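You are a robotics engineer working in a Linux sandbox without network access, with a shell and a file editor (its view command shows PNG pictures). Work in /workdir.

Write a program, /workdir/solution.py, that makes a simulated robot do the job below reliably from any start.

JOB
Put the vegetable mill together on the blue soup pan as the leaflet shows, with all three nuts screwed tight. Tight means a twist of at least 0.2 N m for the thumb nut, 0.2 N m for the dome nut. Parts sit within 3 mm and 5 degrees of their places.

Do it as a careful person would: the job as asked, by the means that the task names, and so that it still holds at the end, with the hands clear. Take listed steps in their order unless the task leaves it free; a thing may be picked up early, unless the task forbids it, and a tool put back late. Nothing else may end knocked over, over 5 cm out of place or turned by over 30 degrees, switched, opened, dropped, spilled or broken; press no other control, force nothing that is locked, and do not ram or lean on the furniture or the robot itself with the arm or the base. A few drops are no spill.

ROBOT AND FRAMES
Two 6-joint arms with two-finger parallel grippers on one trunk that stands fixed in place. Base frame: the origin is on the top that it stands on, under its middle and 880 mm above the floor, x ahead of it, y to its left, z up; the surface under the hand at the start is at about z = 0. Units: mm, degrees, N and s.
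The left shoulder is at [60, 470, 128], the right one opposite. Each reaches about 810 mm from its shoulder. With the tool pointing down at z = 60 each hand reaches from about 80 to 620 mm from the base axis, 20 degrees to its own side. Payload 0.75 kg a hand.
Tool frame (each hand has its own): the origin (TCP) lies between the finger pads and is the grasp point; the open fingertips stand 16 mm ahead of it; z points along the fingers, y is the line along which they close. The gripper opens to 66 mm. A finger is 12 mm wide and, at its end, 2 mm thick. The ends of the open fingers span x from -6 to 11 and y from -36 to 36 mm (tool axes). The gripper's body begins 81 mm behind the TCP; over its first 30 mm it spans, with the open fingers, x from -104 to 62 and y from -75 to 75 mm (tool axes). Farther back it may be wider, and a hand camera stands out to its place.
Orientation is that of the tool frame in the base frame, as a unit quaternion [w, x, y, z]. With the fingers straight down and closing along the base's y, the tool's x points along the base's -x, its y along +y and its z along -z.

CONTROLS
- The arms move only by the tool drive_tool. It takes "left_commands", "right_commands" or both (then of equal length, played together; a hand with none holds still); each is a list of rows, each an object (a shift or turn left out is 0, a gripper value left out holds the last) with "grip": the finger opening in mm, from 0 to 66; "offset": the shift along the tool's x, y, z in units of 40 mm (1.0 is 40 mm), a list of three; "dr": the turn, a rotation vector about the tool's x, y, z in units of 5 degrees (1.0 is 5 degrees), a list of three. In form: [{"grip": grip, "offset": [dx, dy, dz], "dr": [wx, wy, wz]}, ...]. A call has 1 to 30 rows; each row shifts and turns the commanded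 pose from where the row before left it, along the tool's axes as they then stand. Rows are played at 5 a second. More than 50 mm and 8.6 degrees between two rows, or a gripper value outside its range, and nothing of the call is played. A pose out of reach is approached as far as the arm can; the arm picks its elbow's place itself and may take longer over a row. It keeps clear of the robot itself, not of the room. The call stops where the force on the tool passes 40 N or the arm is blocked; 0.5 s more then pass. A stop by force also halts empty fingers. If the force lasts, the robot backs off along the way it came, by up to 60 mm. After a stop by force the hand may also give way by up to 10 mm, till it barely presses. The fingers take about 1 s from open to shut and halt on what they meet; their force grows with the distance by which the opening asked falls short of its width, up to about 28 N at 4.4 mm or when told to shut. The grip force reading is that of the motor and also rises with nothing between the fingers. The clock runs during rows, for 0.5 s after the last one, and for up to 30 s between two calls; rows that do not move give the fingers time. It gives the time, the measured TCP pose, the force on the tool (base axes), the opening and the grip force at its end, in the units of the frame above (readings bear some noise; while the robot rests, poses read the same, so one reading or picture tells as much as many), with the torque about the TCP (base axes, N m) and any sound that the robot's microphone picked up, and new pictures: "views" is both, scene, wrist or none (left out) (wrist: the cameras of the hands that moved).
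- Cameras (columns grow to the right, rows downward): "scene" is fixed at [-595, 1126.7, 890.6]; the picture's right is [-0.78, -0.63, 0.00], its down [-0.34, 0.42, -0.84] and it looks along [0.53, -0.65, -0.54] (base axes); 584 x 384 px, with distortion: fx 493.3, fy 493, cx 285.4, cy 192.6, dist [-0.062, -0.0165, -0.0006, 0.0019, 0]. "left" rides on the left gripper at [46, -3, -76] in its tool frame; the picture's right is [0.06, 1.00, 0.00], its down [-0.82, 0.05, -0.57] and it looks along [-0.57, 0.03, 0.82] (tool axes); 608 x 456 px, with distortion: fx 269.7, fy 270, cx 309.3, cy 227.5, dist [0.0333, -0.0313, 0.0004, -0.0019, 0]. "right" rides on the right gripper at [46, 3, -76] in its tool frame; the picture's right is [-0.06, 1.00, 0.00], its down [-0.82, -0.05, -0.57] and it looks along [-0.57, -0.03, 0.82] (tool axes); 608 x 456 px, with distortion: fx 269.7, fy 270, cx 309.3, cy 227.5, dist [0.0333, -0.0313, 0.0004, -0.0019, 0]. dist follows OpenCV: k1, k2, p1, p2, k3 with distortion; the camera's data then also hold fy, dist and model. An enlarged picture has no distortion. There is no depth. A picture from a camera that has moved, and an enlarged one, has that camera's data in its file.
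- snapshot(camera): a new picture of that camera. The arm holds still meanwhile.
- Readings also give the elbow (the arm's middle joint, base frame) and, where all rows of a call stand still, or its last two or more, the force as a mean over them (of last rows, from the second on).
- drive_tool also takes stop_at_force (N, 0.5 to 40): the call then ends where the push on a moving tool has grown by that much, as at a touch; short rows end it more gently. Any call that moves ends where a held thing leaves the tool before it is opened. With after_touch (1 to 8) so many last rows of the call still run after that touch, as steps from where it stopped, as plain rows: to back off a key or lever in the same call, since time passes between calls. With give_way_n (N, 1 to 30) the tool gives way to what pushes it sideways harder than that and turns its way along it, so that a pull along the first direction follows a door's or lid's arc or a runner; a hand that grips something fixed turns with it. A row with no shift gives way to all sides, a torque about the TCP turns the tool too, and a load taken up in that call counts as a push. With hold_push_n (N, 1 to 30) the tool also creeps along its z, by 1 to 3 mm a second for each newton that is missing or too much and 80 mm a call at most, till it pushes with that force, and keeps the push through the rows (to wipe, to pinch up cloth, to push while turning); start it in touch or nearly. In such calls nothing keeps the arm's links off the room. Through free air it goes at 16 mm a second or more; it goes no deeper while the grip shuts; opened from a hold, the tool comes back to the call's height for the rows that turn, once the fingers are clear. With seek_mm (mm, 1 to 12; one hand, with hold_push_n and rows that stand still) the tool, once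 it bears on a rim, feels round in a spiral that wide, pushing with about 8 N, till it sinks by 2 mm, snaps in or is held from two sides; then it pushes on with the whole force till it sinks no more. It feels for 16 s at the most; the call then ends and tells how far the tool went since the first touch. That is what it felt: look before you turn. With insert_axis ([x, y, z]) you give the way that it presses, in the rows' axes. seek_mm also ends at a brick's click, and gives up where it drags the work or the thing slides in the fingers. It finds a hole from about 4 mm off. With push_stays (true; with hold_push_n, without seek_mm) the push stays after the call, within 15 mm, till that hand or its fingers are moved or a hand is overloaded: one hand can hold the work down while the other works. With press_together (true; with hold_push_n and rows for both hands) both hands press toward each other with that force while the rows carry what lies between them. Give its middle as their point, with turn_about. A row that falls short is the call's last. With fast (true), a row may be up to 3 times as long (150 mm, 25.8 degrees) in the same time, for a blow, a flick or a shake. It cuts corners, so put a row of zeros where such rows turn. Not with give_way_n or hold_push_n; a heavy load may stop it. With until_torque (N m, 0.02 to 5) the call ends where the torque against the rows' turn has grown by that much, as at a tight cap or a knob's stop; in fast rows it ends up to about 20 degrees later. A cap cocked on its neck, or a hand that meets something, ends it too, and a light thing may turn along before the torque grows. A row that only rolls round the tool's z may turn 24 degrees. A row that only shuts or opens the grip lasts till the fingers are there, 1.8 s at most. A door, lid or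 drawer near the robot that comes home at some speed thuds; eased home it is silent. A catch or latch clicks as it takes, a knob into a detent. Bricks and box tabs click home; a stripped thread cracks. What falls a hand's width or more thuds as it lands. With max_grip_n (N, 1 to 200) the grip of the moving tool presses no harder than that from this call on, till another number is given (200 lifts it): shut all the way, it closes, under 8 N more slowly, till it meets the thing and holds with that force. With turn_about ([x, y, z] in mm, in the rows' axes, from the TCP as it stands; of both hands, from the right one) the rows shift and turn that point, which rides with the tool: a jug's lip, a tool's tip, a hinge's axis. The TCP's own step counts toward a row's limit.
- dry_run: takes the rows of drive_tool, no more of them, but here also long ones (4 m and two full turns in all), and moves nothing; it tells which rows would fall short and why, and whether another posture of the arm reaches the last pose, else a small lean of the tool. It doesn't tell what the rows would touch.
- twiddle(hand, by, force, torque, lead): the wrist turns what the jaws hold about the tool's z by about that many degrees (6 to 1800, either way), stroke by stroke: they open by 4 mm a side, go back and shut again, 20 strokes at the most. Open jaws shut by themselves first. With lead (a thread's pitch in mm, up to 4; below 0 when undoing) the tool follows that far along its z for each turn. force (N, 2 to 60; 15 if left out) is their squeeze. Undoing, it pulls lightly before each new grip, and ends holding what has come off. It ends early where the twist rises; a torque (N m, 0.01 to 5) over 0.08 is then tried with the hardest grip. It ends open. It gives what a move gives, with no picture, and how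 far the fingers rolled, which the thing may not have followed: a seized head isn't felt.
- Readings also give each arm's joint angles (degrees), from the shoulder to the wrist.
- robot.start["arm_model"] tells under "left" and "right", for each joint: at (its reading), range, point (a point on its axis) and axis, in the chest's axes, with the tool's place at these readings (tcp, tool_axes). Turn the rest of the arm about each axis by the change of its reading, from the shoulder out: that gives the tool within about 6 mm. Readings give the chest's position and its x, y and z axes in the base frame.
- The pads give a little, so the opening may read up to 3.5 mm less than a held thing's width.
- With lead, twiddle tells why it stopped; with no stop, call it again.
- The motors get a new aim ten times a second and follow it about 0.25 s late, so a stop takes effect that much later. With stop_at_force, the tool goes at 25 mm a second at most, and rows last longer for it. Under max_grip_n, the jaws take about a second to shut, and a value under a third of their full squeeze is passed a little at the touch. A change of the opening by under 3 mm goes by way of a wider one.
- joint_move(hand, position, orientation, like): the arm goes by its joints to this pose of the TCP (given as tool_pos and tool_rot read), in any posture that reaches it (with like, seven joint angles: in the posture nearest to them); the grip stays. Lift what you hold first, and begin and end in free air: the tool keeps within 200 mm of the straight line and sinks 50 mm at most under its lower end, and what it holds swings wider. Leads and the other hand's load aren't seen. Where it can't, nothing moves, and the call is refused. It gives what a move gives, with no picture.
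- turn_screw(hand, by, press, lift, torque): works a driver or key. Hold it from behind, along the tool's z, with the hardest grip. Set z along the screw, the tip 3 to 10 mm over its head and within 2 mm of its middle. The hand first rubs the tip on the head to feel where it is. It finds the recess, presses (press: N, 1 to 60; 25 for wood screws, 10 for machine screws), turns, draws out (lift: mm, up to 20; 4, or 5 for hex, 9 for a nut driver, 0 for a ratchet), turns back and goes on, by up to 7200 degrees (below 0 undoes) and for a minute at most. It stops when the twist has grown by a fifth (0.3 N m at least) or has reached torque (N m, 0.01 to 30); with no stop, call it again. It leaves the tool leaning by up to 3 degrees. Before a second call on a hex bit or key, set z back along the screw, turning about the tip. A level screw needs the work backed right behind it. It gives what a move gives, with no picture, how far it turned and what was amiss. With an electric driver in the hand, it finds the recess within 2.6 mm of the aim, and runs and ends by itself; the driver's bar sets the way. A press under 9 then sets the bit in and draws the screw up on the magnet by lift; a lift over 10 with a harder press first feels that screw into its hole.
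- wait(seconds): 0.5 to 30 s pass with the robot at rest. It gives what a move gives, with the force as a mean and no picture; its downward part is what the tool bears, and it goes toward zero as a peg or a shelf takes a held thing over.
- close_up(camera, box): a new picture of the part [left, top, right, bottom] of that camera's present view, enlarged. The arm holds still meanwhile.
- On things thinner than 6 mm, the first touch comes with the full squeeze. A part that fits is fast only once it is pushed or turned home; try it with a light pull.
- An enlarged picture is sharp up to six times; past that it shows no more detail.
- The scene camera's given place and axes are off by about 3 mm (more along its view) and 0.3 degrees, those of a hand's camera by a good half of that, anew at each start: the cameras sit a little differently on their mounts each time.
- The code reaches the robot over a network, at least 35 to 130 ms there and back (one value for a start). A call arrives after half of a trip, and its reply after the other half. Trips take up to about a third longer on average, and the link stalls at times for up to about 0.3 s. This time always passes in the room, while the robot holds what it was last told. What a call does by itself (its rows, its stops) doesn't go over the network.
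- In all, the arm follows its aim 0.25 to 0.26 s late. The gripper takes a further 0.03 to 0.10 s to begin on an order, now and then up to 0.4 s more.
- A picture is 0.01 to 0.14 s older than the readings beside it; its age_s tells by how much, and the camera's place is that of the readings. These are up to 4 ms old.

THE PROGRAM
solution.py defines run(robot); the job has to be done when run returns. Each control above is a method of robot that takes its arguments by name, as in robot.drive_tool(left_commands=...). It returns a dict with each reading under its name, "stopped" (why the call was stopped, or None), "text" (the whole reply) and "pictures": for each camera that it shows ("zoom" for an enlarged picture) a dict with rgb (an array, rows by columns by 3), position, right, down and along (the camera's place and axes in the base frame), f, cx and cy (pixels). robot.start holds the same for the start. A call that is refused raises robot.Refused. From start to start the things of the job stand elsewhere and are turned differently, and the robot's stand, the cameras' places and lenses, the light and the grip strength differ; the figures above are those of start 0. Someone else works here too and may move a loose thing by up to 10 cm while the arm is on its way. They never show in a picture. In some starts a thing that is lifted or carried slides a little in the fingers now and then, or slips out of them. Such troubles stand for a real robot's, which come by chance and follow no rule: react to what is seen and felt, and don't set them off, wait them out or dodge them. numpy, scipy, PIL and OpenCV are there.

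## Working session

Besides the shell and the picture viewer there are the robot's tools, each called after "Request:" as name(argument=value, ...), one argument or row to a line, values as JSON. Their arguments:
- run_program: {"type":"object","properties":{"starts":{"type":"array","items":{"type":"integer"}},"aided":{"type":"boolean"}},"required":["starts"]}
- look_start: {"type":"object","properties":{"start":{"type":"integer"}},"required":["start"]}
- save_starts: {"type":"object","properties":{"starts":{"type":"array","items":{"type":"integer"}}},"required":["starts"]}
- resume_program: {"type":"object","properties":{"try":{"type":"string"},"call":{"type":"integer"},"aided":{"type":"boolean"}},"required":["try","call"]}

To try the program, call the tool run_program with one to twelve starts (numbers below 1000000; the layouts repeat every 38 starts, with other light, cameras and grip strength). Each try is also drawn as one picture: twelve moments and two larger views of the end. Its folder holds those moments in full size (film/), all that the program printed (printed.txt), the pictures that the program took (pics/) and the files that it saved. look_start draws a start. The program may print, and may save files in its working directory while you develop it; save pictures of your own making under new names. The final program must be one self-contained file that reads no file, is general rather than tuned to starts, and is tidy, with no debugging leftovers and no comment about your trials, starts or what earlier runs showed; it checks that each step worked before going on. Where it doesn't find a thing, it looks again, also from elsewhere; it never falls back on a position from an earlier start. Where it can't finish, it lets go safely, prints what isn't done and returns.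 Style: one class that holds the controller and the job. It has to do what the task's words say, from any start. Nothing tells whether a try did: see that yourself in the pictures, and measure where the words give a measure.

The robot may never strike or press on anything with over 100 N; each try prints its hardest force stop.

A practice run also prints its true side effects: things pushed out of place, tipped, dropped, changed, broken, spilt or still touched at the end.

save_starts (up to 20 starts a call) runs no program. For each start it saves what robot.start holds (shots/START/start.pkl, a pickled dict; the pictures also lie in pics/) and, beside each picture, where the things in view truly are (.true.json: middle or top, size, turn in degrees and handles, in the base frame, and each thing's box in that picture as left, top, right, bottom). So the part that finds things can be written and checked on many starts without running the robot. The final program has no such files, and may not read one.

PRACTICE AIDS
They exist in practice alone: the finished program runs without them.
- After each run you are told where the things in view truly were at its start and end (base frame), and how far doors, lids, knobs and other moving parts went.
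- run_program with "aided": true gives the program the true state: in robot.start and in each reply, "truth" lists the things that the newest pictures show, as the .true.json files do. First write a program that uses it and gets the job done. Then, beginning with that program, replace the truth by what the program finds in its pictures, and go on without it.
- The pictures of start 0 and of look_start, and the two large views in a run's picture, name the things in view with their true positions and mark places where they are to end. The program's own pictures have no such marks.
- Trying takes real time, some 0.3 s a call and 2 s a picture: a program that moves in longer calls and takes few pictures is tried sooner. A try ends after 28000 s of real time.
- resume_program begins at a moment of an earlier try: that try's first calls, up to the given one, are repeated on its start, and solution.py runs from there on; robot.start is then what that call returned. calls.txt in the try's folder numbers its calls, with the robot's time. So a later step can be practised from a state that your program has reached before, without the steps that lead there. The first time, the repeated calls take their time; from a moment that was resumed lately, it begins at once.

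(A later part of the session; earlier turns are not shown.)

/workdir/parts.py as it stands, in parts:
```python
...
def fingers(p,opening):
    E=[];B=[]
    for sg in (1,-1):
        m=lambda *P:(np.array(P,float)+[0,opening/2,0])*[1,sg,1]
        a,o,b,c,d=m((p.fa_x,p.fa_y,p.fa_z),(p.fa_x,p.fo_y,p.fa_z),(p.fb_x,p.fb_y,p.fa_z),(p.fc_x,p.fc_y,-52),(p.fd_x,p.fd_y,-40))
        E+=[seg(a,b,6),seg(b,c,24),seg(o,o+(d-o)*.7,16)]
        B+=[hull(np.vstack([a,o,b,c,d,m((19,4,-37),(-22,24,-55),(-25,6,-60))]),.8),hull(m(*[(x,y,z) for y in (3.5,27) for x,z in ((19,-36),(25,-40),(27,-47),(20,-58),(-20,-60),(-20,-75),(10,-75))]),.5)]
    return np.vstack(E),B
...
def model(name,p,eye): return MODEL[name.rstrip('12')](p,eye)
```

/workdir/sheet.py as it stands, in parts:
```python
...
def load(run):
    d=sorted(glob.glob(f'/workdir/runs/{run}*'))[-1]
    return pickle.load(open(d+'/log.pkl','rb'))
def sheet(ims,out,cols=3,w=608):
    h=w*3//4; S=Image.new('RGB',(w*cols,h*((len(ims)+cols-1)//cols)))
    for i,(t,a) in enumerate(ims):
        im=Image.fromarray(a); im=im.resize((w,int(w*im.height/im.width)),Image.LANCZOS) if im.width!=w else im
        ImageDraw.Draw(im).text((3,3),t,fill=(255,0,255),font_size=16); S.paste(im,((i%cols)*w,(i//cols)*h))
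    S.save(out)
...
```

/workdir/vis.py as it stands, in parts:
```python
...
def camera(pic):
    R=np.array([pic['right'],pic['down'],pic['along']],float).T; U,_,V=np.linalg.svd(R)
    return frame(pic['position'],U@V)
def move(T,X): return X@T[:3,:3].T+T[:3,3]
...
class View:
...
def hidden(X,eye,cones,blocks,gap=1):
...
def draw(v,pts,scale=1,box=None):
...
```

```bash
cd /workdir && cat plan.py rig.py xp.py rep.sh ov.py lay.py solution.py ba.py ba2.py show.py
```

```text
from est import *
from ctl import LO,HI
BODY=[box(-30,30,-75,75,-110,-81,0),box(30,64,-12,12,-97,-73,0),box(-104,-30,-24,24,-140,-81,0),box(-35,35,-35,35,-235,-110,0)]
def outline(name):
    X=np.vstack(model(name,P,np.array([900,300,400.]))[0])[:,:3]; X=X[np.isfinite(X).all(1)]
    extra={'pan':[ring(85,z) for z in (0,30,60)],'bowl':[ring(62+.6*(z-12),z) for z in (25,40,55)],'paddle':[ring(30,25,16),ring(56,25,40)],'crank':[ring(8,50,8,(66,0))],
           'leaflet':[seg([x,0,0],[x,163,261],14) for x in range(-210,211,30)]+[seg([x,0,0],[x,193,0],12) for x in (-210,210)]}.get(name,[])
    X=np.vstack([X]+[e[:,:3] for e in extra]); return X[np.unique(np.floor(X/7),axis=0,return_index=True)[1]]
OUTLINE={n:outline(n) for n in THINGS}
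def planes(blocks):
    n=max(map(len,blocks)); return np.array([np.vstack([B,np.repeat(B[:1],n-len(B),0)]) for B in blocks])
def hand_blocks(opening):
    B=[]
    for sg in (1,-1):
        B.append(hull(np.array([(x,sg*(opening/2+y),z) for z,xs,t in ((16,(-4,9),2.5),(-45,(-22,27),25),(-81,(-22,22),28)) for x in xs for y in (0,t)])))
    return B+BODY
def clearance(h,q,T,blocks,X):
    Y=(X-T[:3,3])@T[:3,:3]; Y=Y[np.linalg.norm(Y,axis=1)<330]; d=99.
    for B in blocks:
        if len(Y): d=min(d,(Y@B[:,:3].T-B[:,3]).max(1).min())
    elbow=SH[h]+rz(q[0])@ry(q[1]+CR)[:,2]*UP
    for a,b,r in ((T[:3,3]-TOOL*T[:3,2],elbow,36),(elbow,SH[h],45)):
        u=b-a; t=np.clip((X-a)@u/(u@u),0,1); d=min(d,np.linalg.norm(X-a-t[:,None]*u,axis=1).min()-r)
    return d
def reachable(h,T,margin=2):
    q=ik(h,T); return np.linalg.norm(T[:3,3]-TOOL*T[:3,2]-SH[h])<598 and (q>LO+rad(margin)).all() and (q<HI-rad(margin)).all()
def raised(h,q,z):
    T=fk(h,q); w=T[:3,3]-TOOL*T[:3,2]-SH[h]; u=w.copy(); u[2]+=max(0,z-T[2,3])
    u[:2]*=min(1,np.sqrt(max(max(585,np.linalg.norm(w))**2-u[2]**2,1e4))/np.hypot(*u[:2]))
    return np.clip(ik(h,frame(T[:3,3]+u-w,T[:3,:3])),LO,HI)
def between(h,a,b,mm=20):
    n=int(np.ceil(max(1e-9,(np.abs(b-a)*[550,550,400,250,250,120]).max()/mm)))
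    return [a+(b-a)*t for t in np.arange(1,n+1)/n]
class Plan:
    def cloud(s,skip=()):
        X=[move(s.pose(m),OUTLINE[m]) for m in s.thing if m not in skip and s.chain(m)[-1] not in SH]
        if 'board' in s.thing:
            x=s.pose('board')[0,3]
            X+=[np.array([(x+(185 if z<110 else 215),y,z) for y in range(-450,900,30) for z in range(20,300,30)])]
        return np.vstack(X)
    def blocks(s,h):
        B=hand_blocks(s.r[h+'_opening'])
        for m,t in s.thing.items():
            if t.on==h:
                X=OUTLINE[m]; b=box(*np.c_[X.min(0),X.max(0)].ravel(),0); T=inv(s.tool(h))@s.pose(m); n=b[:,:3]@T[:3,:3].T
                B.append(np.c_[n,b[:,3]+n@T[:3,3]])
        return B
    def route(s,h,goal):
        X=s.cloud(); B=s.blocks(h); a=s.q[h]; b=ik(h,s.reading(h,goal)); room=lambda q: clearance(h,q,s.tool(h,q),B,X)
        need=min(25,room(a)-2,room(b)-2); za,zb=fk(h,a)[2,3],fk(h,b)[2,3]; best=(-1e9,None)
        for z in [0,*np.arange(min(za,zb)+25,420,25)]:
            for mid in (0,1):
                via=[a,raised(h,a,z),raised(h,b,z),b]
                if mid: via.insert(2,raised(h,(via[1]+via[2])/2,z+90))
                path=[q for u,w in zip(via,via[1:]) for q in between(h,u,w)]; d=1e9
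                for q in path[::-1]:
                    d=min(d,room(q))
                    if d<best[0]: break
                if d>best[0]: best=(d,via)
                if d>=need: return via,d
        return best[1],best[0]
import os,time
os.environ.setdefault('OMP_NUM_THREADS','1')
from ctl import *
from plan import *
from PIL import Image
class Rig(Ctl,Est,Plan):
    def __init__(s,robot,ck=None):
        Ctl.__init__(s,robot); s.tr={}; s.base=0; os.makedirs('o',exist_ok=True)
        if ck:
            s.__dict__.update(pickle.load(open(f'/workdir/ck/{ck}.pkl','rb'))); s.absorb(robot.start)
            if 'leaflet' not in s.ix: s.ix['leaflet']=np.arange(6)+len(s.x); s.x=np.pad(s.x,(0,6)); s.P=np.pad(s.P,(0,6)); s.put('leaflet',None,start_truth(0)['leaflet'],(5,5,1,1,1,2))
        else: s.init_est(robot.start)
    @property
    def n(s): return s.base+len(s.log)-1
    def say(s,*a):
        with np.printoptions(precision=1,suppress=True,linewidth=200): print(s.n,*a,file=s.out,flush=True)
    def mark(s,name):
        d={k:v for k,v in s.__dict__.items() if k not in('robot','log','out','pics','T')}; d['base']=s.n
        pickle.dump(d,open(f'{name}.ck','wb')); s.say('MARK',name)
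    def absorb(s,r):
        Ctl.absorb(s,r)
        if hasattr(s,'ix') and 'left_tool_pos' in r:
            for h in SH: s.moved(h,s.arm[h].q)
    def true(s,*names):
        r=s.call('snapshot',camera='scene')
        for x in r.get('truth',[]):
            if NAMES.get(x['name']) in names: s.say('  TRUE',NAMES[x['name']],truth_pose(x)[:3,3],x['foot_top_z'],'yaw',x['yaw'],'tilt',x['tilt'])
    def see(s,h,names=None,at=None,mag=2.5,first=False):
        if at is None: r=s.call('snapshot',camera=h); pic=r['pictures'][h]
        else:
            v=View(s.pics[h]); u=v.project(np.array(at,float),s.eye(h)); half=np.array([v.W,v.H])/2/mag; u=np.clip(u,half,[v.W,v.H]-half)
            r=s.call('close_up',camera=h,box=[int(x) for x in (*(u-half),*(u+half))]); pic=r['pictures']['zoom']
        v=s.view(h,pic); T0=s.eye(h)
        if names is None: names=sorted(s.thing,key=lambda m:-len(s.edges(v,m)(inv(T0)@s.pose(m))))
        if first: s.fit(v,names[0],keep=False)
        for m in names: s.fit(v,m)
        r['est']={m:s.pose(m) for m in s.thing}; r['eye']=s.eye(h); r['on']={m:t.on for m,t in s.thing.items()}; r['opening']=s.r[h+'_opening']; r['hand']=h
        Image.fromarray(overlay(v)).save(f'o/{s.n:03}.png')
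        s.say('see',h[0],(s.tool(h)@inv(s.tool(h))@s.eye(h)@inv(s.mount[h]))[:3,3]-(T0@inv(s.mount[h]))[:3,3],' '.join(f'{m}:{f.quality:.2f}/{f.sigma:.1f}' for m,f in v.fits.items() if f))
        s.last_truth=r.get('truth',[]); return v
    def cmp(s,*names):
        for x in s.last_truth:
            n=NAMES.get(x['name'])
            for m in names:
                if m and m.rstrip('12')==n:
                    O=truth_pose(x); E=s.pose(m)
                    if np.linalg.norm(O[:3,3]-E[:3,3])<40: s.say('  cmp',m,'true',O[:3,3],x['yaw'],x['tilt'],'est',E[:3,3],round(deg(np.arctan2(E[1,0],E[0,0])),1),round(deg(np.arccos(min(1,E[2,2]))),1))
    def go(s,h,T,**k): return s.line(h,s.reading(h,T),**k)
    def fly(s,h,T,z=None,**k):
        t=time.time(); via,d=s.route(h,T); s.say('route',round(d),[int(fk(h,q)[2,3]) for q in via],round(time.time()-t,1),deg(via[-1]).round())
        return s.follow(h,[q for u,w in zip(via,via[1:]) if np.abs(u-w).max()>1e-4 for q in between(h,u,w,40)] or via[-1:],**k)
    def off(s,h,T):
        A=s.tool(h); return np.r_[A[:3,3]-T[:3,3],deg(log(A[:3,:3]@T[:3,:3].T))]
    def settle(s,h,T,tol=.7,n=4):
        for i in range(n):
            e=s.off(h,T)
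            if np.hypot(*e[:2])<tol and abs(e[2])<1.5*tol and np.abs(e[3:]).max()<.5: break
            s.go(h,T)
        s.say('settle',i,s.off(h,T))
    def grip(s,h,w,n=1,**k):
        r=s.call('drive_tool',**{h+'_commands':[{'grip':w}]+[{}]*n},**k); s.say('grip',w,r[h+'_opening'],r[h+'_grasp_force']); return r
    def take(s,h,name,sd=(1.5,1.5,1.5,2,2,2)): s.put(name,h,inv(s.tool(h))@s.pose(name),sd)
    def force(s,h): return np.array(s.r[h+'_contact_force'])
    def seed(s,st,sd=(.5,.5,.3,.1,.1,.5)):
        for n,O in start_truth(st).items(): s.put(n,None,O,sd)
def up(T,d):
    U=T.copy(); U[2,3]+=d; return U
def yaw_of(T): return deg(np.arctan2(T[1,0],T[0,0]))
from rig import *
def wall(a,depth,sg=1):
    s=rad(30.4); return frame(R=rz(rad(a)))@frame([96.5-depth*np.sin(s),0,70-depth*np.cos(s)],ry(s)@rz(sg*np.pi/2)@DOWN)
def az(h,p): return deg(np.arctan2(p[1]-SH[h][1],p[0]-SH[h][0]))
def pick(c,h,name,G,opening,back=45,z=170,sd=(1.5,1.5,1.5,2,2,2),lift=40):
    L=inv(c.pose(name))@G; c.grip(h,opening,0); c.fly(h,G@frame([0,0,-back]),z); c.see(h); G=c.pose(name)@L
    c.go(h,G@frame([0,0,-8]),step=12); c.see(h,[name,h]); G=c.pose(name)@L; c.go(h,G); c.settle(h,G); c.grip(h,0); c.take(h,name,sd)
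    c.go(h,up(G,lift),step=10); c.see(h,[name]); c.cmp(name); c.say('in hand',gap(inv(L),inv(c.tool(h))@c.pose(name))*[1,1,1,57,57,57])
def aim(c,h,name,on,seat,d): return up(c.pose(on)@seat,d)@inv(c.pose(name))@c.tool(h)
def hover(c,h,name,on,seat,d,fly=None,zoom=None):
    if fly: c.fly(h,aim(c,h,name,on,seat,d),fly)
    else: c.go(h,aim(c,h,name,on,seat,d),step=10)
    c.loosen(name,(.3,.3,.3,.5,.5,.5)); c.see(h); 
    if zoom is not None: c.see(h,at=move(c.pose(name),np.array(zoom,float)))
    c.cmp(name,on); c.settle(h,aim(c,h,name,on,seat,d))
def sink(c,h,name,on,seat,ds):
    for d in ds:
        T=aim(c,h,name,on,seat,d); a=c.arm[h]; dz=T[2,3]-c.want[2,3] if d!=ds[0] else None
        if dz is None: c.go(h,T,step=3)
        else: shift(c,h,[0,0,dz])
        c.want=T; c.say('sink',d,c.off(h,T),c.force(h))
def shift(c,h,d,**k):
    a=c.arm[h]; n=int(np.ceil(np.linalg.norm(d)/3)); q=ik(h,a.cmd); dq=np.linalg.solve(a.J,np.r_[d,0,0,0])
    return c.send(h,[q+dq*t for t in np.arange(1,n+1)/n],**k)
def release(c,h,name,on,opening,back=50,sd=(1.5,1.5,1.5,1,1,2)):
    O=inv(c.pose(on))@c.pose(name); c.grip(h,opening); c.put(name,on,O,sd); c.go(h,c.tool(h)@frame([0,0,-back]),step=12); c.see(h); c.cmp(name); c.say('rel',gap(np.eye(4),inv(c.pose(on))@c.pose(name))*[1,1,1,57,57,57])
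def turned(c,name,on,z): return frame([0,0,z],rz(rad(yaw_of(inv(c.pose(on))@c.pose(name)))))
def best(c,h,name,z,opening,yaws=range(-180,180,10)):
    D=c.pose(name)[:3,3]; X=c.cloud([name])
    return max((G for G in (down(D+[0,0,z],y) for y in yaws) if reachable(h,G)),key=lambda G:min(25,clearance(h,ik(h,G),G,hand_blocks(opening),X))-abs(ik(h,G)[5]))
def brief(r): return ' | '.join(l for l in r['text'].split('\n') if not l.startswith(('left_','right_','chest','clock')))[:500]
def roll(c,h,to,step=22,grip=None,**k):
    a=c.arm[h]; q=ik(h,a.cmd); d=rad(to)-q[5]; n=int(np.ceil(abs(d)/rad(step))); rows=[{'dr':[0,0,float(deg(d/n)/5)]} for i in range(n)]
    r=c.call('drive_tool',**{h+'_commands':rows},**k)
    q[5]=a.q[5] if r['stopped'] else rad(to); a.cmd=fk(h,q); return r
def tq(c,h): return float(np.array(c.r[h+'_torque'])@c.arm[h].read[:3,2])
def tidy(): pass
def stroke_in(c,h,name,on,seat,z0,z1,n,tight=.36):
    a=c.arm[h]
    for i in range(n):
        r=roll(c,h,160,step=22 if i<4 else 11.5,until_torque=.12); c.say('stroke',i,bool(r['stopped']),brief(r)[55:150],c.tool('right')[:3,3],c.tool(h)[:3,3],deg(c.q[h][5]),'tq %.3f'%tq(c,h),c.force(h)); c.true(name.rstrip('12'),'bowl','crank')
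        if r['stopped']:
            a.cmd=a.read.copy(); a.lag=np.clip(a.felt,-BAND,BAND); break
        c.grip(h,36,0); roll(c,h,-160); T=c.tool(h); T[:3,3]=move(c.pose(on),np.array([*seat[:2,3],max(z1,z0-i*.9)])); c.settle(h,T,1); c.grip(h,0,0)
    else: return
    for i in range(12):
        r=roll(c,h,deg(ik(h,c.arm[h].cmd)[5])+4); c.say('more',i,c.tool(h)[:3,3],'%.1f %.1f'%(deg(ik(h,a.cmd)[5]),deg(c.q[h][5])),'tq %.3f'%tq(c,h),c.force(h)); c.true(name.rstrip('12'),'bowl','crank')
        if abs(tq(c,h))>tight: break
def level(p,az,el): return frame(p,rz(rad(az))@ry(rad(el))@np.array([[0,0,1],[0,-1,0],[1,0,0.]]))
#!/bin/bash
d=$(ls -d /workdir/runs/* | tail -1); echo $d
grep -v "grip 36\|TRUE bowl" $d/out.txt | cut -c1-320 | sed 's/TRUE//; s/\[73.0, 167.0\]//; s/tilt 0//' | tr -s ' ' | awk '/^[0-9]+ [a-zA-Z]/&&!/^[0-9]+ (bowl|nut|dome|crank|paddle|cmp)/{printf "\n"}{printf "%s ",$0}'
import sys,glob,numpy as np
from PIL import Image
from sheet import sheet
d=sorted(glob.glob(f'/workdir/runs/{sys.argv[1]}*'))[-1]; ims=[]
for n in sys.argv[4:]:
    f=(glob.glob(f'{d}/o/{int(n):03}.png')+glob.glob(f'{d}/{int(n):03}.png')+glob.glob(f'{d}/pics/{int(n):03}_*.png'))[0] if n.isdigit() else glob.glob(f'{d}/pics/{n}*.png')[0]
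    ims.append((n,np.array(Image.open(f).convert('RGB'))))
sheet(ims,'/workdir/v/s1.png',int(sys.argv[2]),int(sys.argv[3]))
from parts import *
import json
def things(st):
    th={}
    for c in ('scene','left','right'):
        for x in json.load(open(f'/workdir/shots/{st%38}/pics/000_{c}.true.json'))['things']: th[x['name'],tuple(x['centre'])]=x
    return list(th.values())
import sys; sys.path.insert(0,'/workdir')
from xp import *
POSES={'left':[(290,200,0,0),(290,500,0,0),(200,560,90,0),(170,200,-90,0),(120,250,0,0)],
       'right':[(290,-130,0,0),(130,-150,0,0),(170,-220,90,0),(170,-70,90,0),(220,-330,-30,0)]}
def run(robot):
    c=Rig(robot)
    try:
        for h in SH:
            q=c.arm[h].q; c.follow(h,between(h,q,raised(h,q,325),40))
        for h in SH:
            for x,y,yaw,lean in POSES[h]:
                c.follow(h,between(h,c.arm[h].q,ik(h,down([x,y,320],yaw,lean)),40)); c.call('snapshot',camera=h)
            c.follow(h,between(h,c.arm[h].q,ik(h,down([200,SH[h][1]*.8,320],0)),40))
    finally: c.save()
import pickle,glob,sys,time
from parts import *
np.set_printoptions(precision=2,suppress=True,linewidth=200)
def load(run):
    d=sorted(glob.glob(f'/workdir/runs/{run}*'))[-1]; L=pickle.load(open(d+'/log.pkl','rb')); st=int(d.split('start')[1])
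    L=[l[-3:] for l in L]; G=[]; last=None
    for n,(name,k,r) in enumerate(L):
        if 'left_tool_pos' in r: last=r
        for c,p in r.get('pictures',{}).items():
            v=View(p); v.n=n; cam=k['camera'] if c=='zoom' else c; v.zoom=c=='zoom'
            if cam=='scene': continue
            g=[g for g in G if g.cam==cam][-1:]
            if not v.zoom:
                g=[NS(cam=cam,T0=v.T,T=v.T.copy(),views=[],r=last,n=n,run=run,M=inv(rpose(last,cam))@v.T)]; G+=g
            v.opening=last[cam+'_opening']; v.off=inv(g[0].T0)@v.T; g[0].views.append(v)
    return G,start_truth(st)
def visible(g,v,objs,p):
    M={n:model(n,p,(inv(O)@g.T)[:3,3]) for n,O in objs.items()}; out={}; FB=fingers(p,v.opening)[1]
    for n,O in objs.items():
        S=np.vstack(M[n][0]); X=move(inv(g.T)@O,S[:,:3]); u=v.pix(X)
        ok=np.isfinite(u).all(1)&(X[:,2]>20)&(u[:,0]>4)&(u[:,0]<v.W-5)&(u[:,1]>4)&(u[:,1]<v.H-5)
        if ok.any(): ok[ok]=~hidden(move(g.M,X[ok]),g.M[:3,3],[],[B+[0,0,0,1.5] for B in FB])
        for m,Q in objs.items():
            if ok.any(): ok[ok]=~hidden(move(inv(Q)@O,S[ok,:3]),(inv(Q)@g.T)[:3,3],*M[m][1:])
        if ok.sum()>5: out[n]=(S[ok],ok)
    return out
def world(objs,vis): return np.vstack([np.c_[move(objs[n],S[:,:3]),S[:,3:]@objs[n][:3,:3].T] for n,(S,_) in vis.items()])
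def coarse(g,objs,p,sd,rng):
    v=g.views[0]; vis=visible(g,v,objs,p)
    if not vis: return
    S=world(objs,vis); S=S[rng.permutation(len(S))[:400]]; S=np.c_[move(inv(g.T),S[:,:3]),S[:,3:]@g.T[:3,:3]]
    u,n,J=linear(v,np.eye(4),S); w=np.c_[n[:,0]**2-n[:,1]**2,2*n[:,0]*n[:,1]]
    Z=rng.normal(size=(3000,6))*sd
    for i,sig in enumerate((6,4,3,2,1.5)):
        U=np.rint(u+np.einsum('nij,mj->mni',J,Z)).astype(int); F=v.field(sig)
        sc=(F[np.clip(U[...,1],0,v.H-1),np.clip(U[...,0],0,v.W-1)]*w).sum((1,2))
        best=Z[np.argsort(-sc)[:40]]
        Z=np.vstack([best,best[rng.integers(0,40,1000)]+rng.normal(size=(1000,6))*sd*.3*.6**i])
    g.T=g.T@inv(step(best[0]))
def match(v,u,n,sig):
    off,pk=candidates(v,u,n,int(3*sig+1))
    w=pk**2/(pk**2+64)*np.exp(-off**2/2/sig**2); w=w/(w.sum(1,keepdims=True)+.25); W=w.sum(1)
    return (w*off).sum(1)/(W+1e-9),W
def adj(T):
    R=T[:3,:3]; A=np.zeros((6,6)); A[:3,:3]=A[3:,3:]=R; A[:3,3:]=np.cross(T[:3,3],R.T).T; return A
def lin(g,objs,p,sig,keys=()):
    out=[]
    for v in g.views:
        v.u=np.zeros((0,2)); v.W_=np.zeros(0); s=sig*(v.f[0]/270)**.6
        for name,(S,ok) in visible(NS(T=g.T@v.off,M=g.M),v,objs,p).items():
            rel=inv(g.T@v.off)@objs[name]; u,n,D=linear(v,rel,S); J=np.einsum('ni,nij->nj',n,D); r,W=match(v,u,n,s); Jp=np.zeros((len(S),len(keys)))
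            v.u=np.r_[v.u,u]; v.W_=np.r_[v.W_,W]
            for i,k in enumerate(keys):
                if k in USES[name.rstrip('12')]:
                    q=NS(**vars(p)); setattr(q,k,getattr(p,k)+.01); Jp[:,i]=np.nan_to_num((J[:,:3]*(np.vstack(model(name,q,inv(rel)[:3,3])[0])[ok,:3]-S[:,:3])).sum(1)/.01)
            out.append((name,-J@adj(inv(rel)),J,Jp,r,W/s**2))
    return out
import inspect,re
USES={n:set(re.findall(r'\bp\.(\w+)',inspect.getsource(f))) for n,f in MODEL.items()}
def refine(g,objs,p,sigs=(3,3,2,2,1.5,1.5,1,1)):
    for sig in sigs:
        H=np.diag([.05]*3+[2000.]*3); b=np.zeros(6)
        for _,J,_,_,r,W in lin(g,objs,p,sig): H+=(J.T*W)@J; b+=(J.T*W)@r
        g.T=g.T@step(1.5*np.linalg.solve(H,b))
def over(v,scale=1,box=None): return draw(v,[(v.u[v.W_>.5],(0,255,0)),(v.u[v.W_<=.5],(255,0,255))],scale,box)
def quality(g): return np.nan_to_num((g.views[0].W_>.5).mean()) if len(g.views[0].W_) else 0
if __name__=='__main__':
    rng=np.random.default_rng(0); p=NS(**P0); D=[]
    for run in ('009_start0','009_start38','011_start1'):
        G,objs=load(run); last={}
        for g in G:
            sd=np.array([5,5,5,.04,.04,.04]); best=None
            for T in [g.T0]+([g.T0@last[g.cam]] if g.cam in last else []):
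                g.T=T; coarse(g,objs,p,sd,rng); coarse(g,objs,p,sd/2,rng); refine(g,objs,p)
                if best is None or quality(g)>best[0]: best=(quality(g),g.T)
            g.T=best[1]; g.q=best[0]
            if g.q>.6: last[g.cam]=inv(g.T0)@g.T
            for v in g.views: v._fld={}; v._img=None
        print(run,[(g.n,round(g.q,2)) for g in G]); D.append((G,objs))
    pickle.dump(D,open('ba0.pkl','wb'))
from ba import *
import sheet
def solve(D,p,keys,sig,prior,gain=1.5):
    nk=len(keys); ix={}; n=nk
    for i,(G,objs,tr) in enumerate(D):
        for o in objs: ix[i,o]=np.arange(n,n+6); n+=6
        for j,g in enumerate(G): ix[i,j]=np.arange(n,n+6); n+=6
    H=np.zeros((n,n)); b=np.zeros(n)
    for a,k in enumerate(keys): H[a,a]=1/prior**2
    for i,(G,objs,tr) in enumerate(D):
        for o in objs:
            w=1/np.array([.3,.3,.15,.002,.002,.006 if o[:3] not in('nut','dom') else .02])**2*10
            if o in('crank','bowl'): w[:2]/=20
            H[ix[i,o],ix[i,o]]+=w; b[ix[i,o]]+=w*gap(objs[o],tr[o])
        for j,g in enumerate(G):
            H[ix[i,j],ix[i,j]]+=[.05]*3+[2000]*3
            for name,Jc,Jo,Jp,r,W in lin(g,objs,p,sig,keys):
                J=np.c_[Jp,Jo,Jc]; k=np.r_[np.arange(nk),ix[i,name],ix[i,j]]; H[np.ix_(k,k)]+=(J.T*W)@J; b[k]+=(J.T*W)@r
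            g.H=H[np.ix_(ix[i,j],ix[i,j])]
    d=np.linalg.solve(H,b)*gain
    for a,k in enumerate(keys): setattr(p,k,getattr(p,k)+d[a])
    for i,(G,objs,tr) in enumerate(D):
        for o in objs: objs[o]=objs[o]@step(d[ix[i,o]])
        for j,g in enumerate(G): g.T=g.T@step(d[ix[i,j]])
    return np.abs(d[:nk]).max()
if __name__=='__main__':
    D=[]
    for (G0,objs),run in zip(pickle.load(open('ba0.pkl','rb')),('009_start0','009_start38','011_start1')):
        G,_=load(run); T={(g.n,g.cam):g.T for g in G0}
        G=[g for g in G if (g.n,g.cam) in T]
        for g in G: g.T=T[g.n,g.cam]
        D.append(([g for g in G if run!='009_start38' or g.n%2],objs,dict(objs)))
    p=NS(**P0); keys=sorted(set.union(*USES.values())-{'brd_x','brd_y','bar_l','disc_r','nut_z','hub_z','lug_x1'})
    for sig in (2.5,2.5,2,2,1.5,1.5,1.5,1,1,1):
        print(sig,round(solve(D,p,keys,sig,1.5),2),np.mean([quality(g) for G,_,_ in D for g in G]).round(3),flush=True)
    print(' '.join(f'{k}={getattr(p,k):.1f}({getattr(p,k)-P0[k]:+.1f})' for k in keys))
    for G,objs,tr in D:
        print({o:gap(tr[o],objs[o]).round(1)[:3].tolist() for o in objs})
        for g in G:
            for v in g.views: v._fld={}; v._img=None
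    pickle.dump((D,p),open('ba1.pkl','wb'))
from ba import *
import sheet
def crop(g,v,objs,p,name,X,half,size=400):
    lin(g,objs,p,.8); u=v.project(move(objs[name],np.array(X,float)),g.T@v.off); x,y=np.clip(u,half,[v.W-half,v.H-half]).astype(int)
    return (f'{v.n} {name}',over(v,size/2/half,(x-half,y-half*3//4,x+half,y+half*3//4)))
def bestview(D,p,name,X,k=1):
    c=[]
    for G,objs,_ in D:
        for g in G:
            for v in g.views:
                Y=move(inv(g.T@v.off)@objs[name],np.array([X],float)); u=v.pix(Y)[0]
                if Y[0,2]>20 and 30<u[0]<v.W-30 and 30<u[1]<v.H-30 and not hidden(move(g.M,Y),g.M[:3,3],[],[B+[0,0,0,6] for B in fingers(p,v.opening)[1]])[0]: c.append((v.f[0]/Y[0,2],g,v,objs))
    return sorted(c,key=lambda x:-x[0])[:k]
if __name__=='__main__':
    D,p=pickle.load(open('ba1.pkl','rb')); exec(sys.argv[1]); ims=[]
    for name,X,r,k in eval(sys.argv[2]):
        for s,g,v,objs in bestview(D,p,name,X,k): ims.append(crop(g,v,objs,p,name,X,int(min(r*s,220)),440))
    sheet.sheet(ims,'v/s1.png',4,440)
```

View /workdir/start0/pics/000_scene.png

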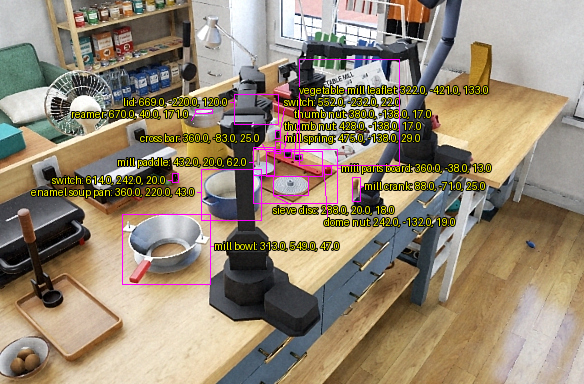

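```bash
cd /workdir && cat sheet.py; ls runs; ls runs/029_start12/pics | head -40; python3 - <<'E'
import pickle,numpy as np
from sheet import sheet
L=pickle.load(open('runs/029_start12/log.pkl','rb'))
ims=[]
for n,(name,k,r) in enumerate(L):
    for c,p in r.get('pictures',{}).items():
        ims.append((f'{n} {c}',p['rgb']))
print(len(ims))
sheet(ims[1:],'v/s1.png',4,480)
E
```

```text
import pickle,sys,glob
from PIL import Image, ImageDraw
def load(run):
    d=sorted(glob.glob(f'/workdir/runs/{run}*'))[-1]
    return pickle.load(open(d+'/log.pkl','rb'))
def sheet(ims,out,cols=3,w=608):
    h=w*3//4; S=Image.new('RGB',(w*cols,h*((len(ims)+cols-1)//cols)))
    for i,(t,a) in enumerate(ims):
        im=Image.fromarray(a); im=im.resize((w,int(w*im.height/im.width)),Image.LANCZOS) if im.width!=w else im
        ImageDraw.Draw(im).text((3,3),t,fill=(255,0,255),font_size=16); S.paste(im,((i%cols)*w,(i//cols)*h))
    S.save(out)
if __name__=='__main__':
    L=load(sys.argv[1]); a,b=int(sys.argv[2]),int(sys.argv[3]); cols=int(sys.argv[4]); w=int(sys.argv[5])
    ims=[(f'{n}{c[0]}',p['rgb']) for n,(name,k,r) in enumerate(L) for c,p in r.get('pictures',{}).items() if a<=n<=b and (len(sys.argv)<7 or c[0] in sys.argv[6])]
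    print(len(ims)); sheet(ims,'/workdir/v/s1.png',cols,w)
003_start1
004_start1
005_start1
006_start1
007_start0
008_start0
008_start7
009_start0
009_start38
010_start1
011_start1
012_start0
013_start0
014_start0
015_start0
016_start0
017_start0
018_start0
019_start0
020_start0
021_start0
022_start0
023_start0
024_start0
025_start0
026_start0
027_start0
028_start0
029_start12
029_start14
029_start17
029_start19
029_start2
029_start20
029_start25
029_start28
029_start5
029_start6
000_left.json
000_left.png
000_right.json
000_right.png
000_scene.json
000_scene.png
004_left.json
004_left.png
007_left.json
007_left.png
009_left.json
009_left.png
012_left.json
012_left.png
014_left.json
014_left.png
018_right.json
018_right.png
020_right.json
020_right.png
023_right.json
023_right.png
025_right.json
025_right.png
028_right.json
028_right.png
13
```

View /workdir/v/s1.png

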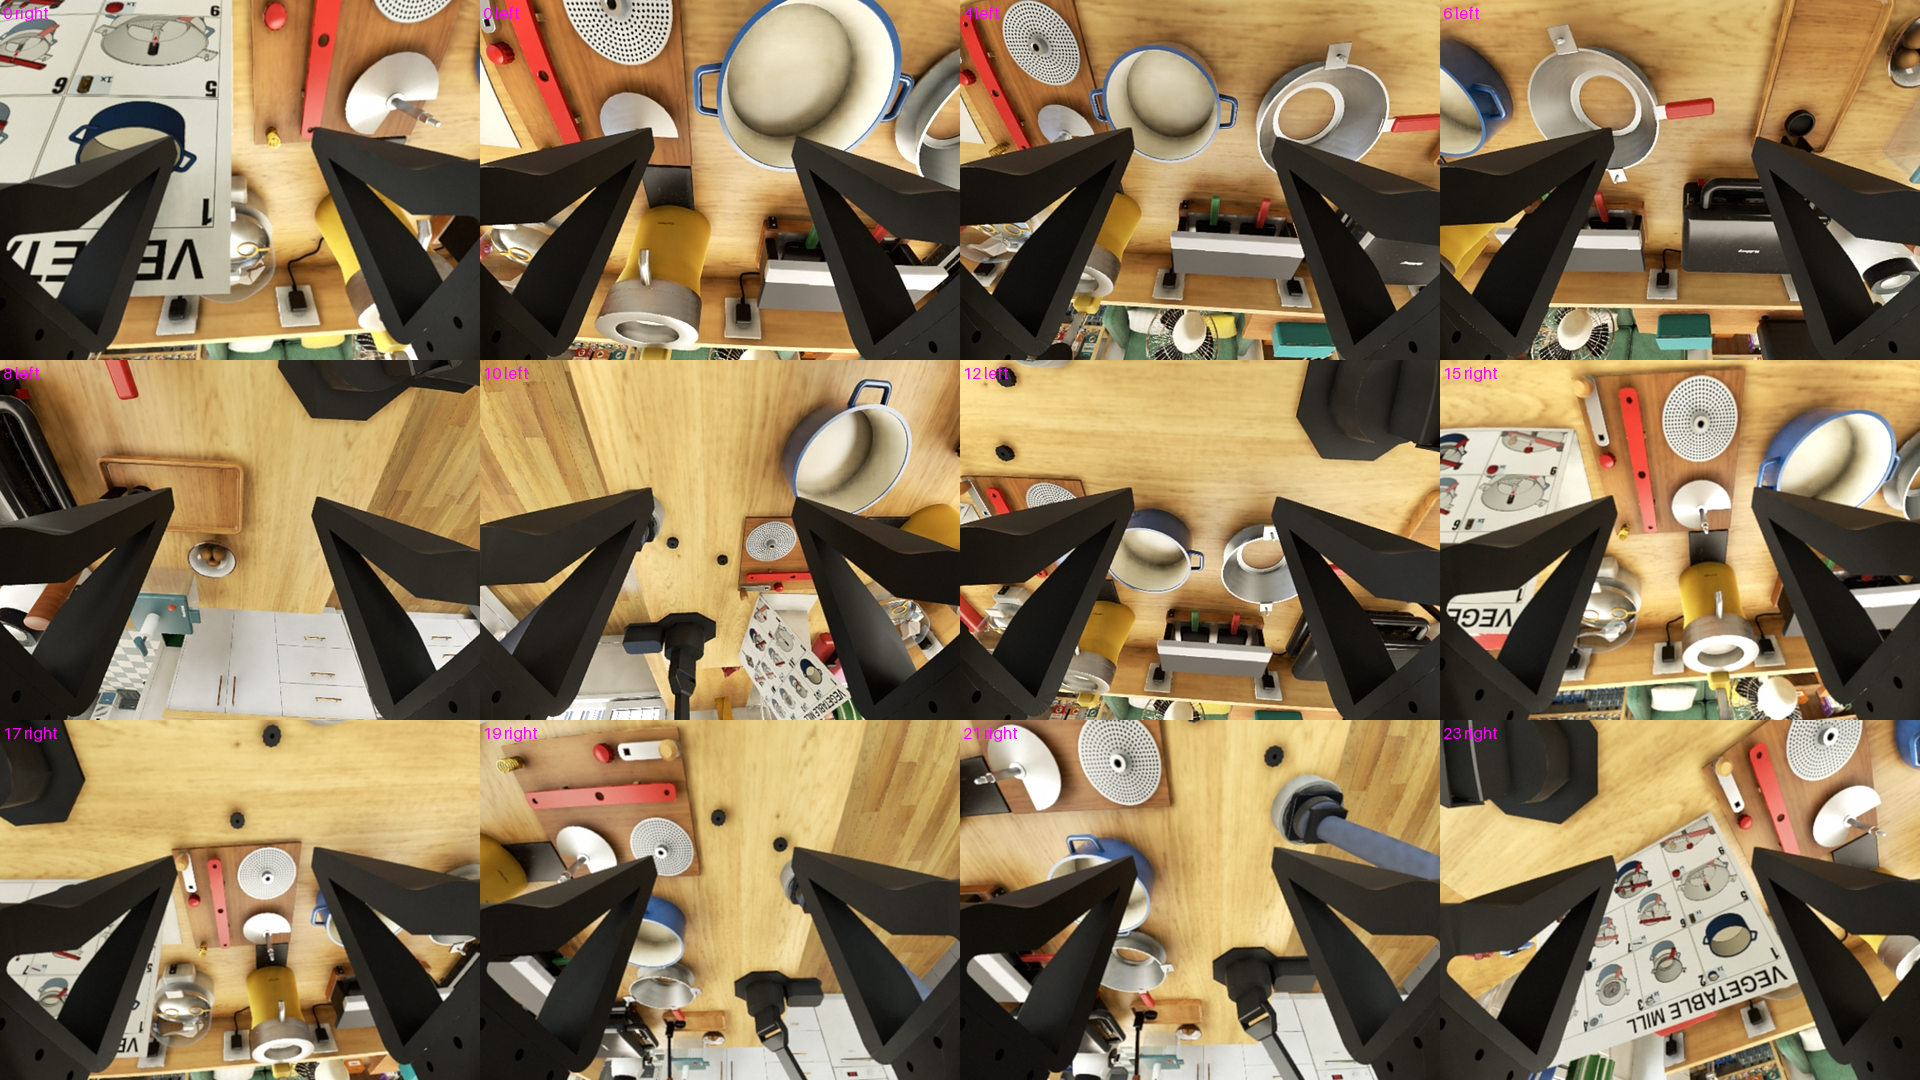

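```bash
cd /workdir && cat > fine.py <<'E'
import pickle,glob,sys
from est import *
import sheet
np.set_printoptions(precision=2,suppress=True,linewidth=200)
def views(runs):
    V=[]
    for run in runs:
        for d in sorted(glob.glob(f'/workdir/runs/{run}*')):
            try: L=pickle.load(open(d+'/log.pkl','rb'))
            except Exception: continue
            for n,(name,k,r) in enumerate(L):
                if n and 'est' in r and 'hand' in r:
                    pic=r['pictures'].get('zoom') or r['pictures'][r['hand']]
                    v=View(pic); v.est=r['est']; v.T=r['eye']; v.opening=r['opening']; v.hand=r['hand']; v.tag=f'{d[-10:-7]}/{n}'; v.on=r['on']; V.append(v)
    return V
def oldviews():
    D,p=pickle.load(open('ba1.pkl','rb')); V=[]
    for G,objs,_ in D:
        for g in G:
            if g.q<.5: continue
            for v in g.views:
                v.est=dict(objs); v.T=g.T@v.off; v.hand=g.cam; v.tag=f'{g.run[:3]}/{v.n}'; v.on={}; V.append(v)
    return V
def mount(h):
    sg=1 if h=='right' else -1
    return camera(dict(position=[46,3*sg,-76],right=[-.06*sg,1,0],down=[-.82,-.05*sg,-.57],along=[-.57,-.03*sg,.82]))
def visible(v,name,p,O=None):
    O=v.est[name] if O is None else O; rel=inv(v.T)@O; eye=inv(rel)[:3,3]; E,C,B=model(name,p,eye); S=np.vstack(E); X=move(rel,S[:,:3]); u=v.pix(X)
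    ok=np.isfinite(u).all(1)&(X[:,2]>20)&(u>4).all(1)&(u<[v.W-5,v.H-5]).all(1)
    if ok.any(): ok[ok]=~hidden(S[ok,:3],eye,C,B)
    M=mount(v.hand)
    if ok.any(): ok[ok]=~hidden(move(M,X[ok]),M[:3,3],[],[b+[0,0,0,1.5] for b in fingers(p,v.opening)[1]])
    for m,Q in v.est.items():
        if m!=name and ok.any() and np.linalg.norm(Q[:3,3]-O[:3,3])<330:
            e=(inv(Q)@v.T)[:3,3]; ok[ok]=~hidden(move(inv(Q)@O,S[ok,:3]),e,*model(m,p,e)[1:])
    return S,ok,rel
def bestviews(V,p,name,X,k):
    c=[]
    for v in V:
        if name not in v.est: continue
        Y=move(inv(v.T)@v.est[name],np.array([X],float)); u=v.pix(Y)[0]
        if Y[0,2]>20 and 25<u[0]<v.W-25 and 25<u[1]<v.H-25:
            S,ok,rel=visible(v,name,p); near=np.linalg.norm(S[:,:3]-X,axis=1)<30
            if near.any() and ok[near].mean()>.3: c.append((v.f[0]/Y[0,2],v,inv(rel)[:3,3]-X))
    c.sort(key=lambda x:-x[0]); out=[]
    for s,v,e in c:
        e=e/np.linalg.norm(e)
        if all(e@o[2]<.96 for o in out): out.append((s,v,e))
    return out[:k]
def crop(v,p,name,X,half,size=440,dots=True):
    S,ok,rel=visible(v,name,p); u=v.pix(move(rel,np.array(X,float))); x,y=np.clip(u,[half,half*3//4],[v.W-half,v.H-half*3//4]).astype(int)
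    return (f'{v.tag} {name}',draw(v,[(v.pix(move(rel,S[ok,:3])),(0,255,0))] if dots else [],size/2/half,(x-half,y-half*3//4,x+half,y+half*3//4)))
def show(V,p,spec,cols=4,size=440,dots=True):
    ims=[]
    for name,X,r,k in spec:
        for s,v,e in bestviews(V,p,name,np.array(X,float),k): ims.append(crop(v,p,name,X,int(min(r*s,300)),size,dots))
    sheet.sheet(ims,'v/s1.png',cols,size)
def load():
    import os
    if not os.path.exists('/tmp/V.pkl'): pickle.dump(oldviews()+views(['01[3-9]','02[0-8]']),open('/tmp/V.pkl','wb'))
    return pickle.load(open('/tmp/V.pkl','rb'))
E
python3 - <<'E'
import sys; sys.path.insert(0,'/workdir')
from fine import *
V=load(); print(len(V))
show(V,P,[('pan',(105,0,72),42,4),('pan',(-105,0,72),42,4)])
E
```

```text
Traceback (most recent call last):
  File "<stdin>", line 3, in <module>
  File "/workdir/fine.py", line 60, in load
    if not os.path.exists('/tmp/V.pkl'): pickle.dump(oldviews()+views(['01[3-9]','02[0-8]']),open('/tmp/V.pkl','wb'))
                                                     ~~~~~~~~^^
  File "/workdir/fine.py", line 20, in oldviews
    if g.q<.5: continue
       ^^^
AttributeError: 'types.SimpleNamespace' object has no attribute 'q'
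```

View /workdir/v/s1.png

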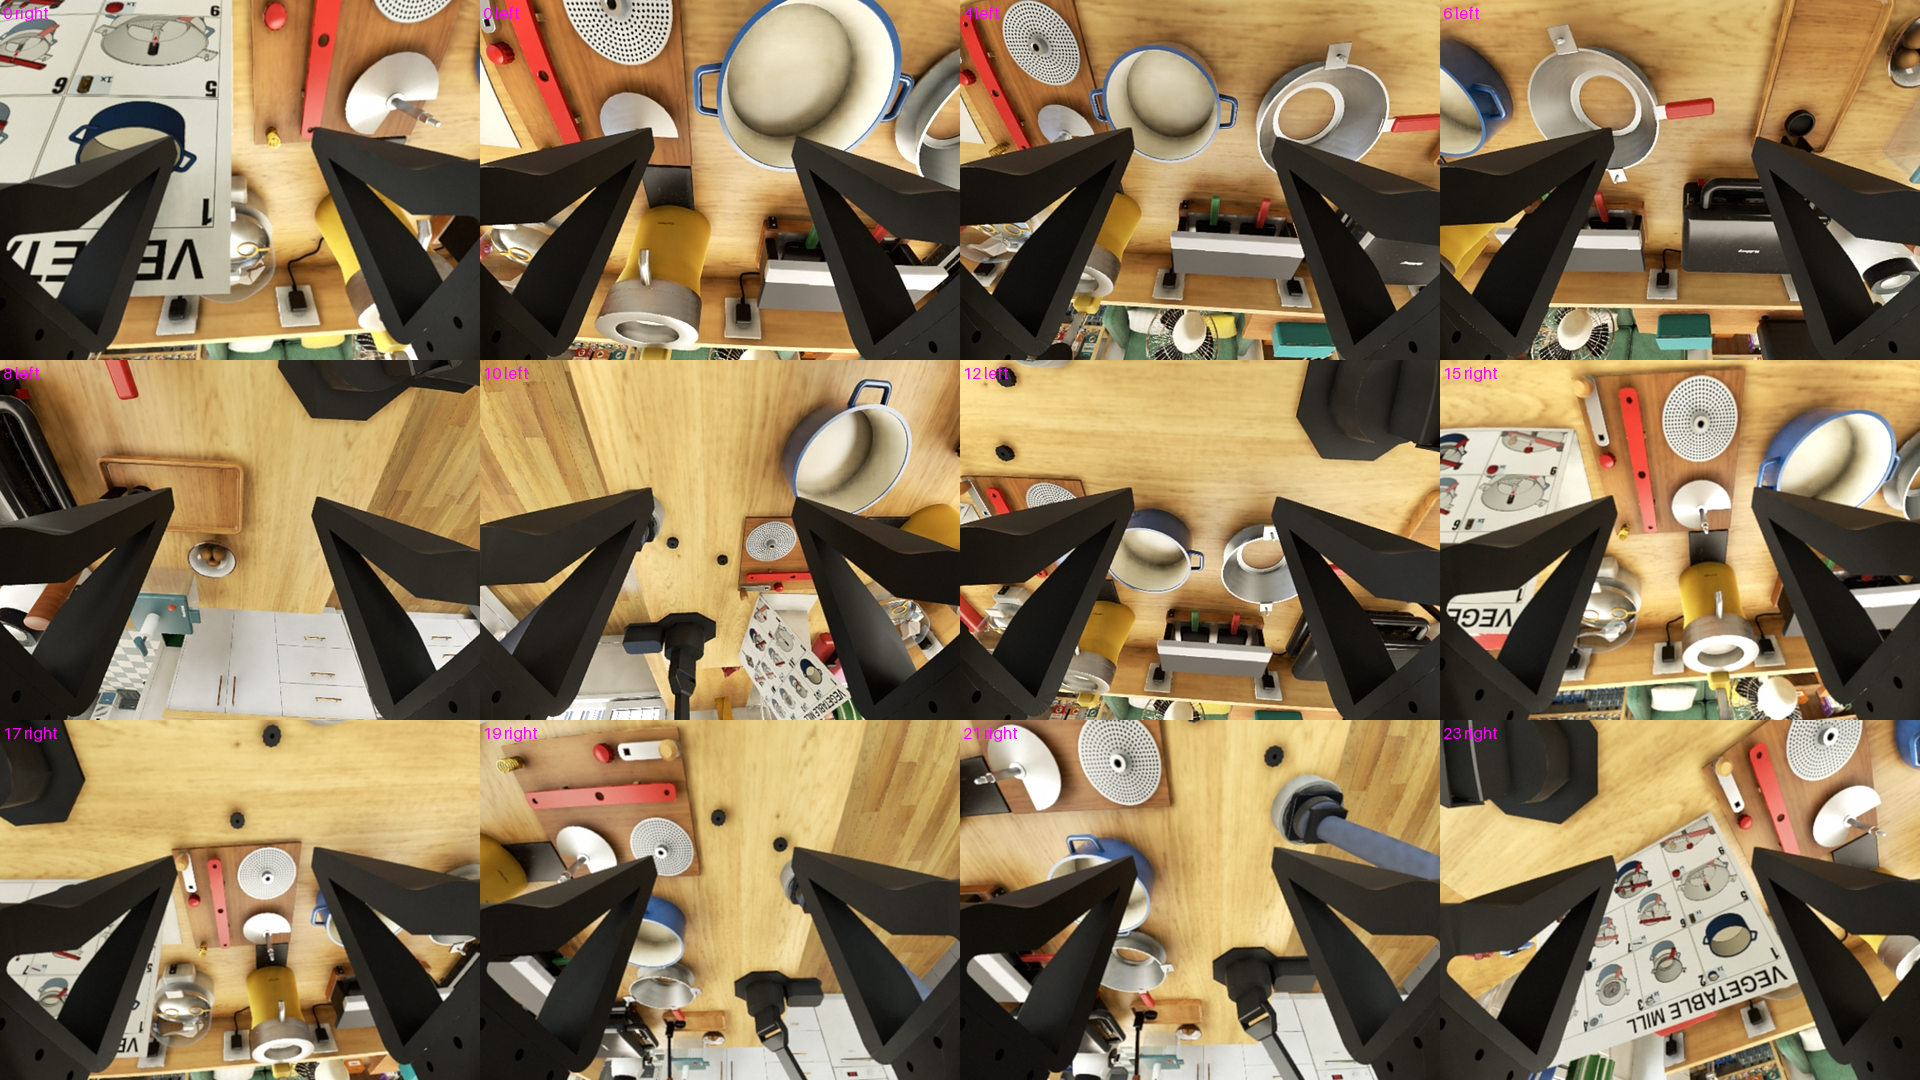

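```bash
cd /workdir && rm -f /tmp/V.pkl && sed -i 's/if g.q<.5: continue/if (g.views[0].W_>.5).mean()<.5: continue/' fine.py && python3 - <<'E' 2>&1 | tail -5
import sys; sys.path.insert(0,'/workdir')
from fine import *
V=load(); print(len(V))
show(V,P,[('pan',(105,0,72),42,4),('pan',(-105,0,72),42,4)],size=400)
E
```

```text
258
```

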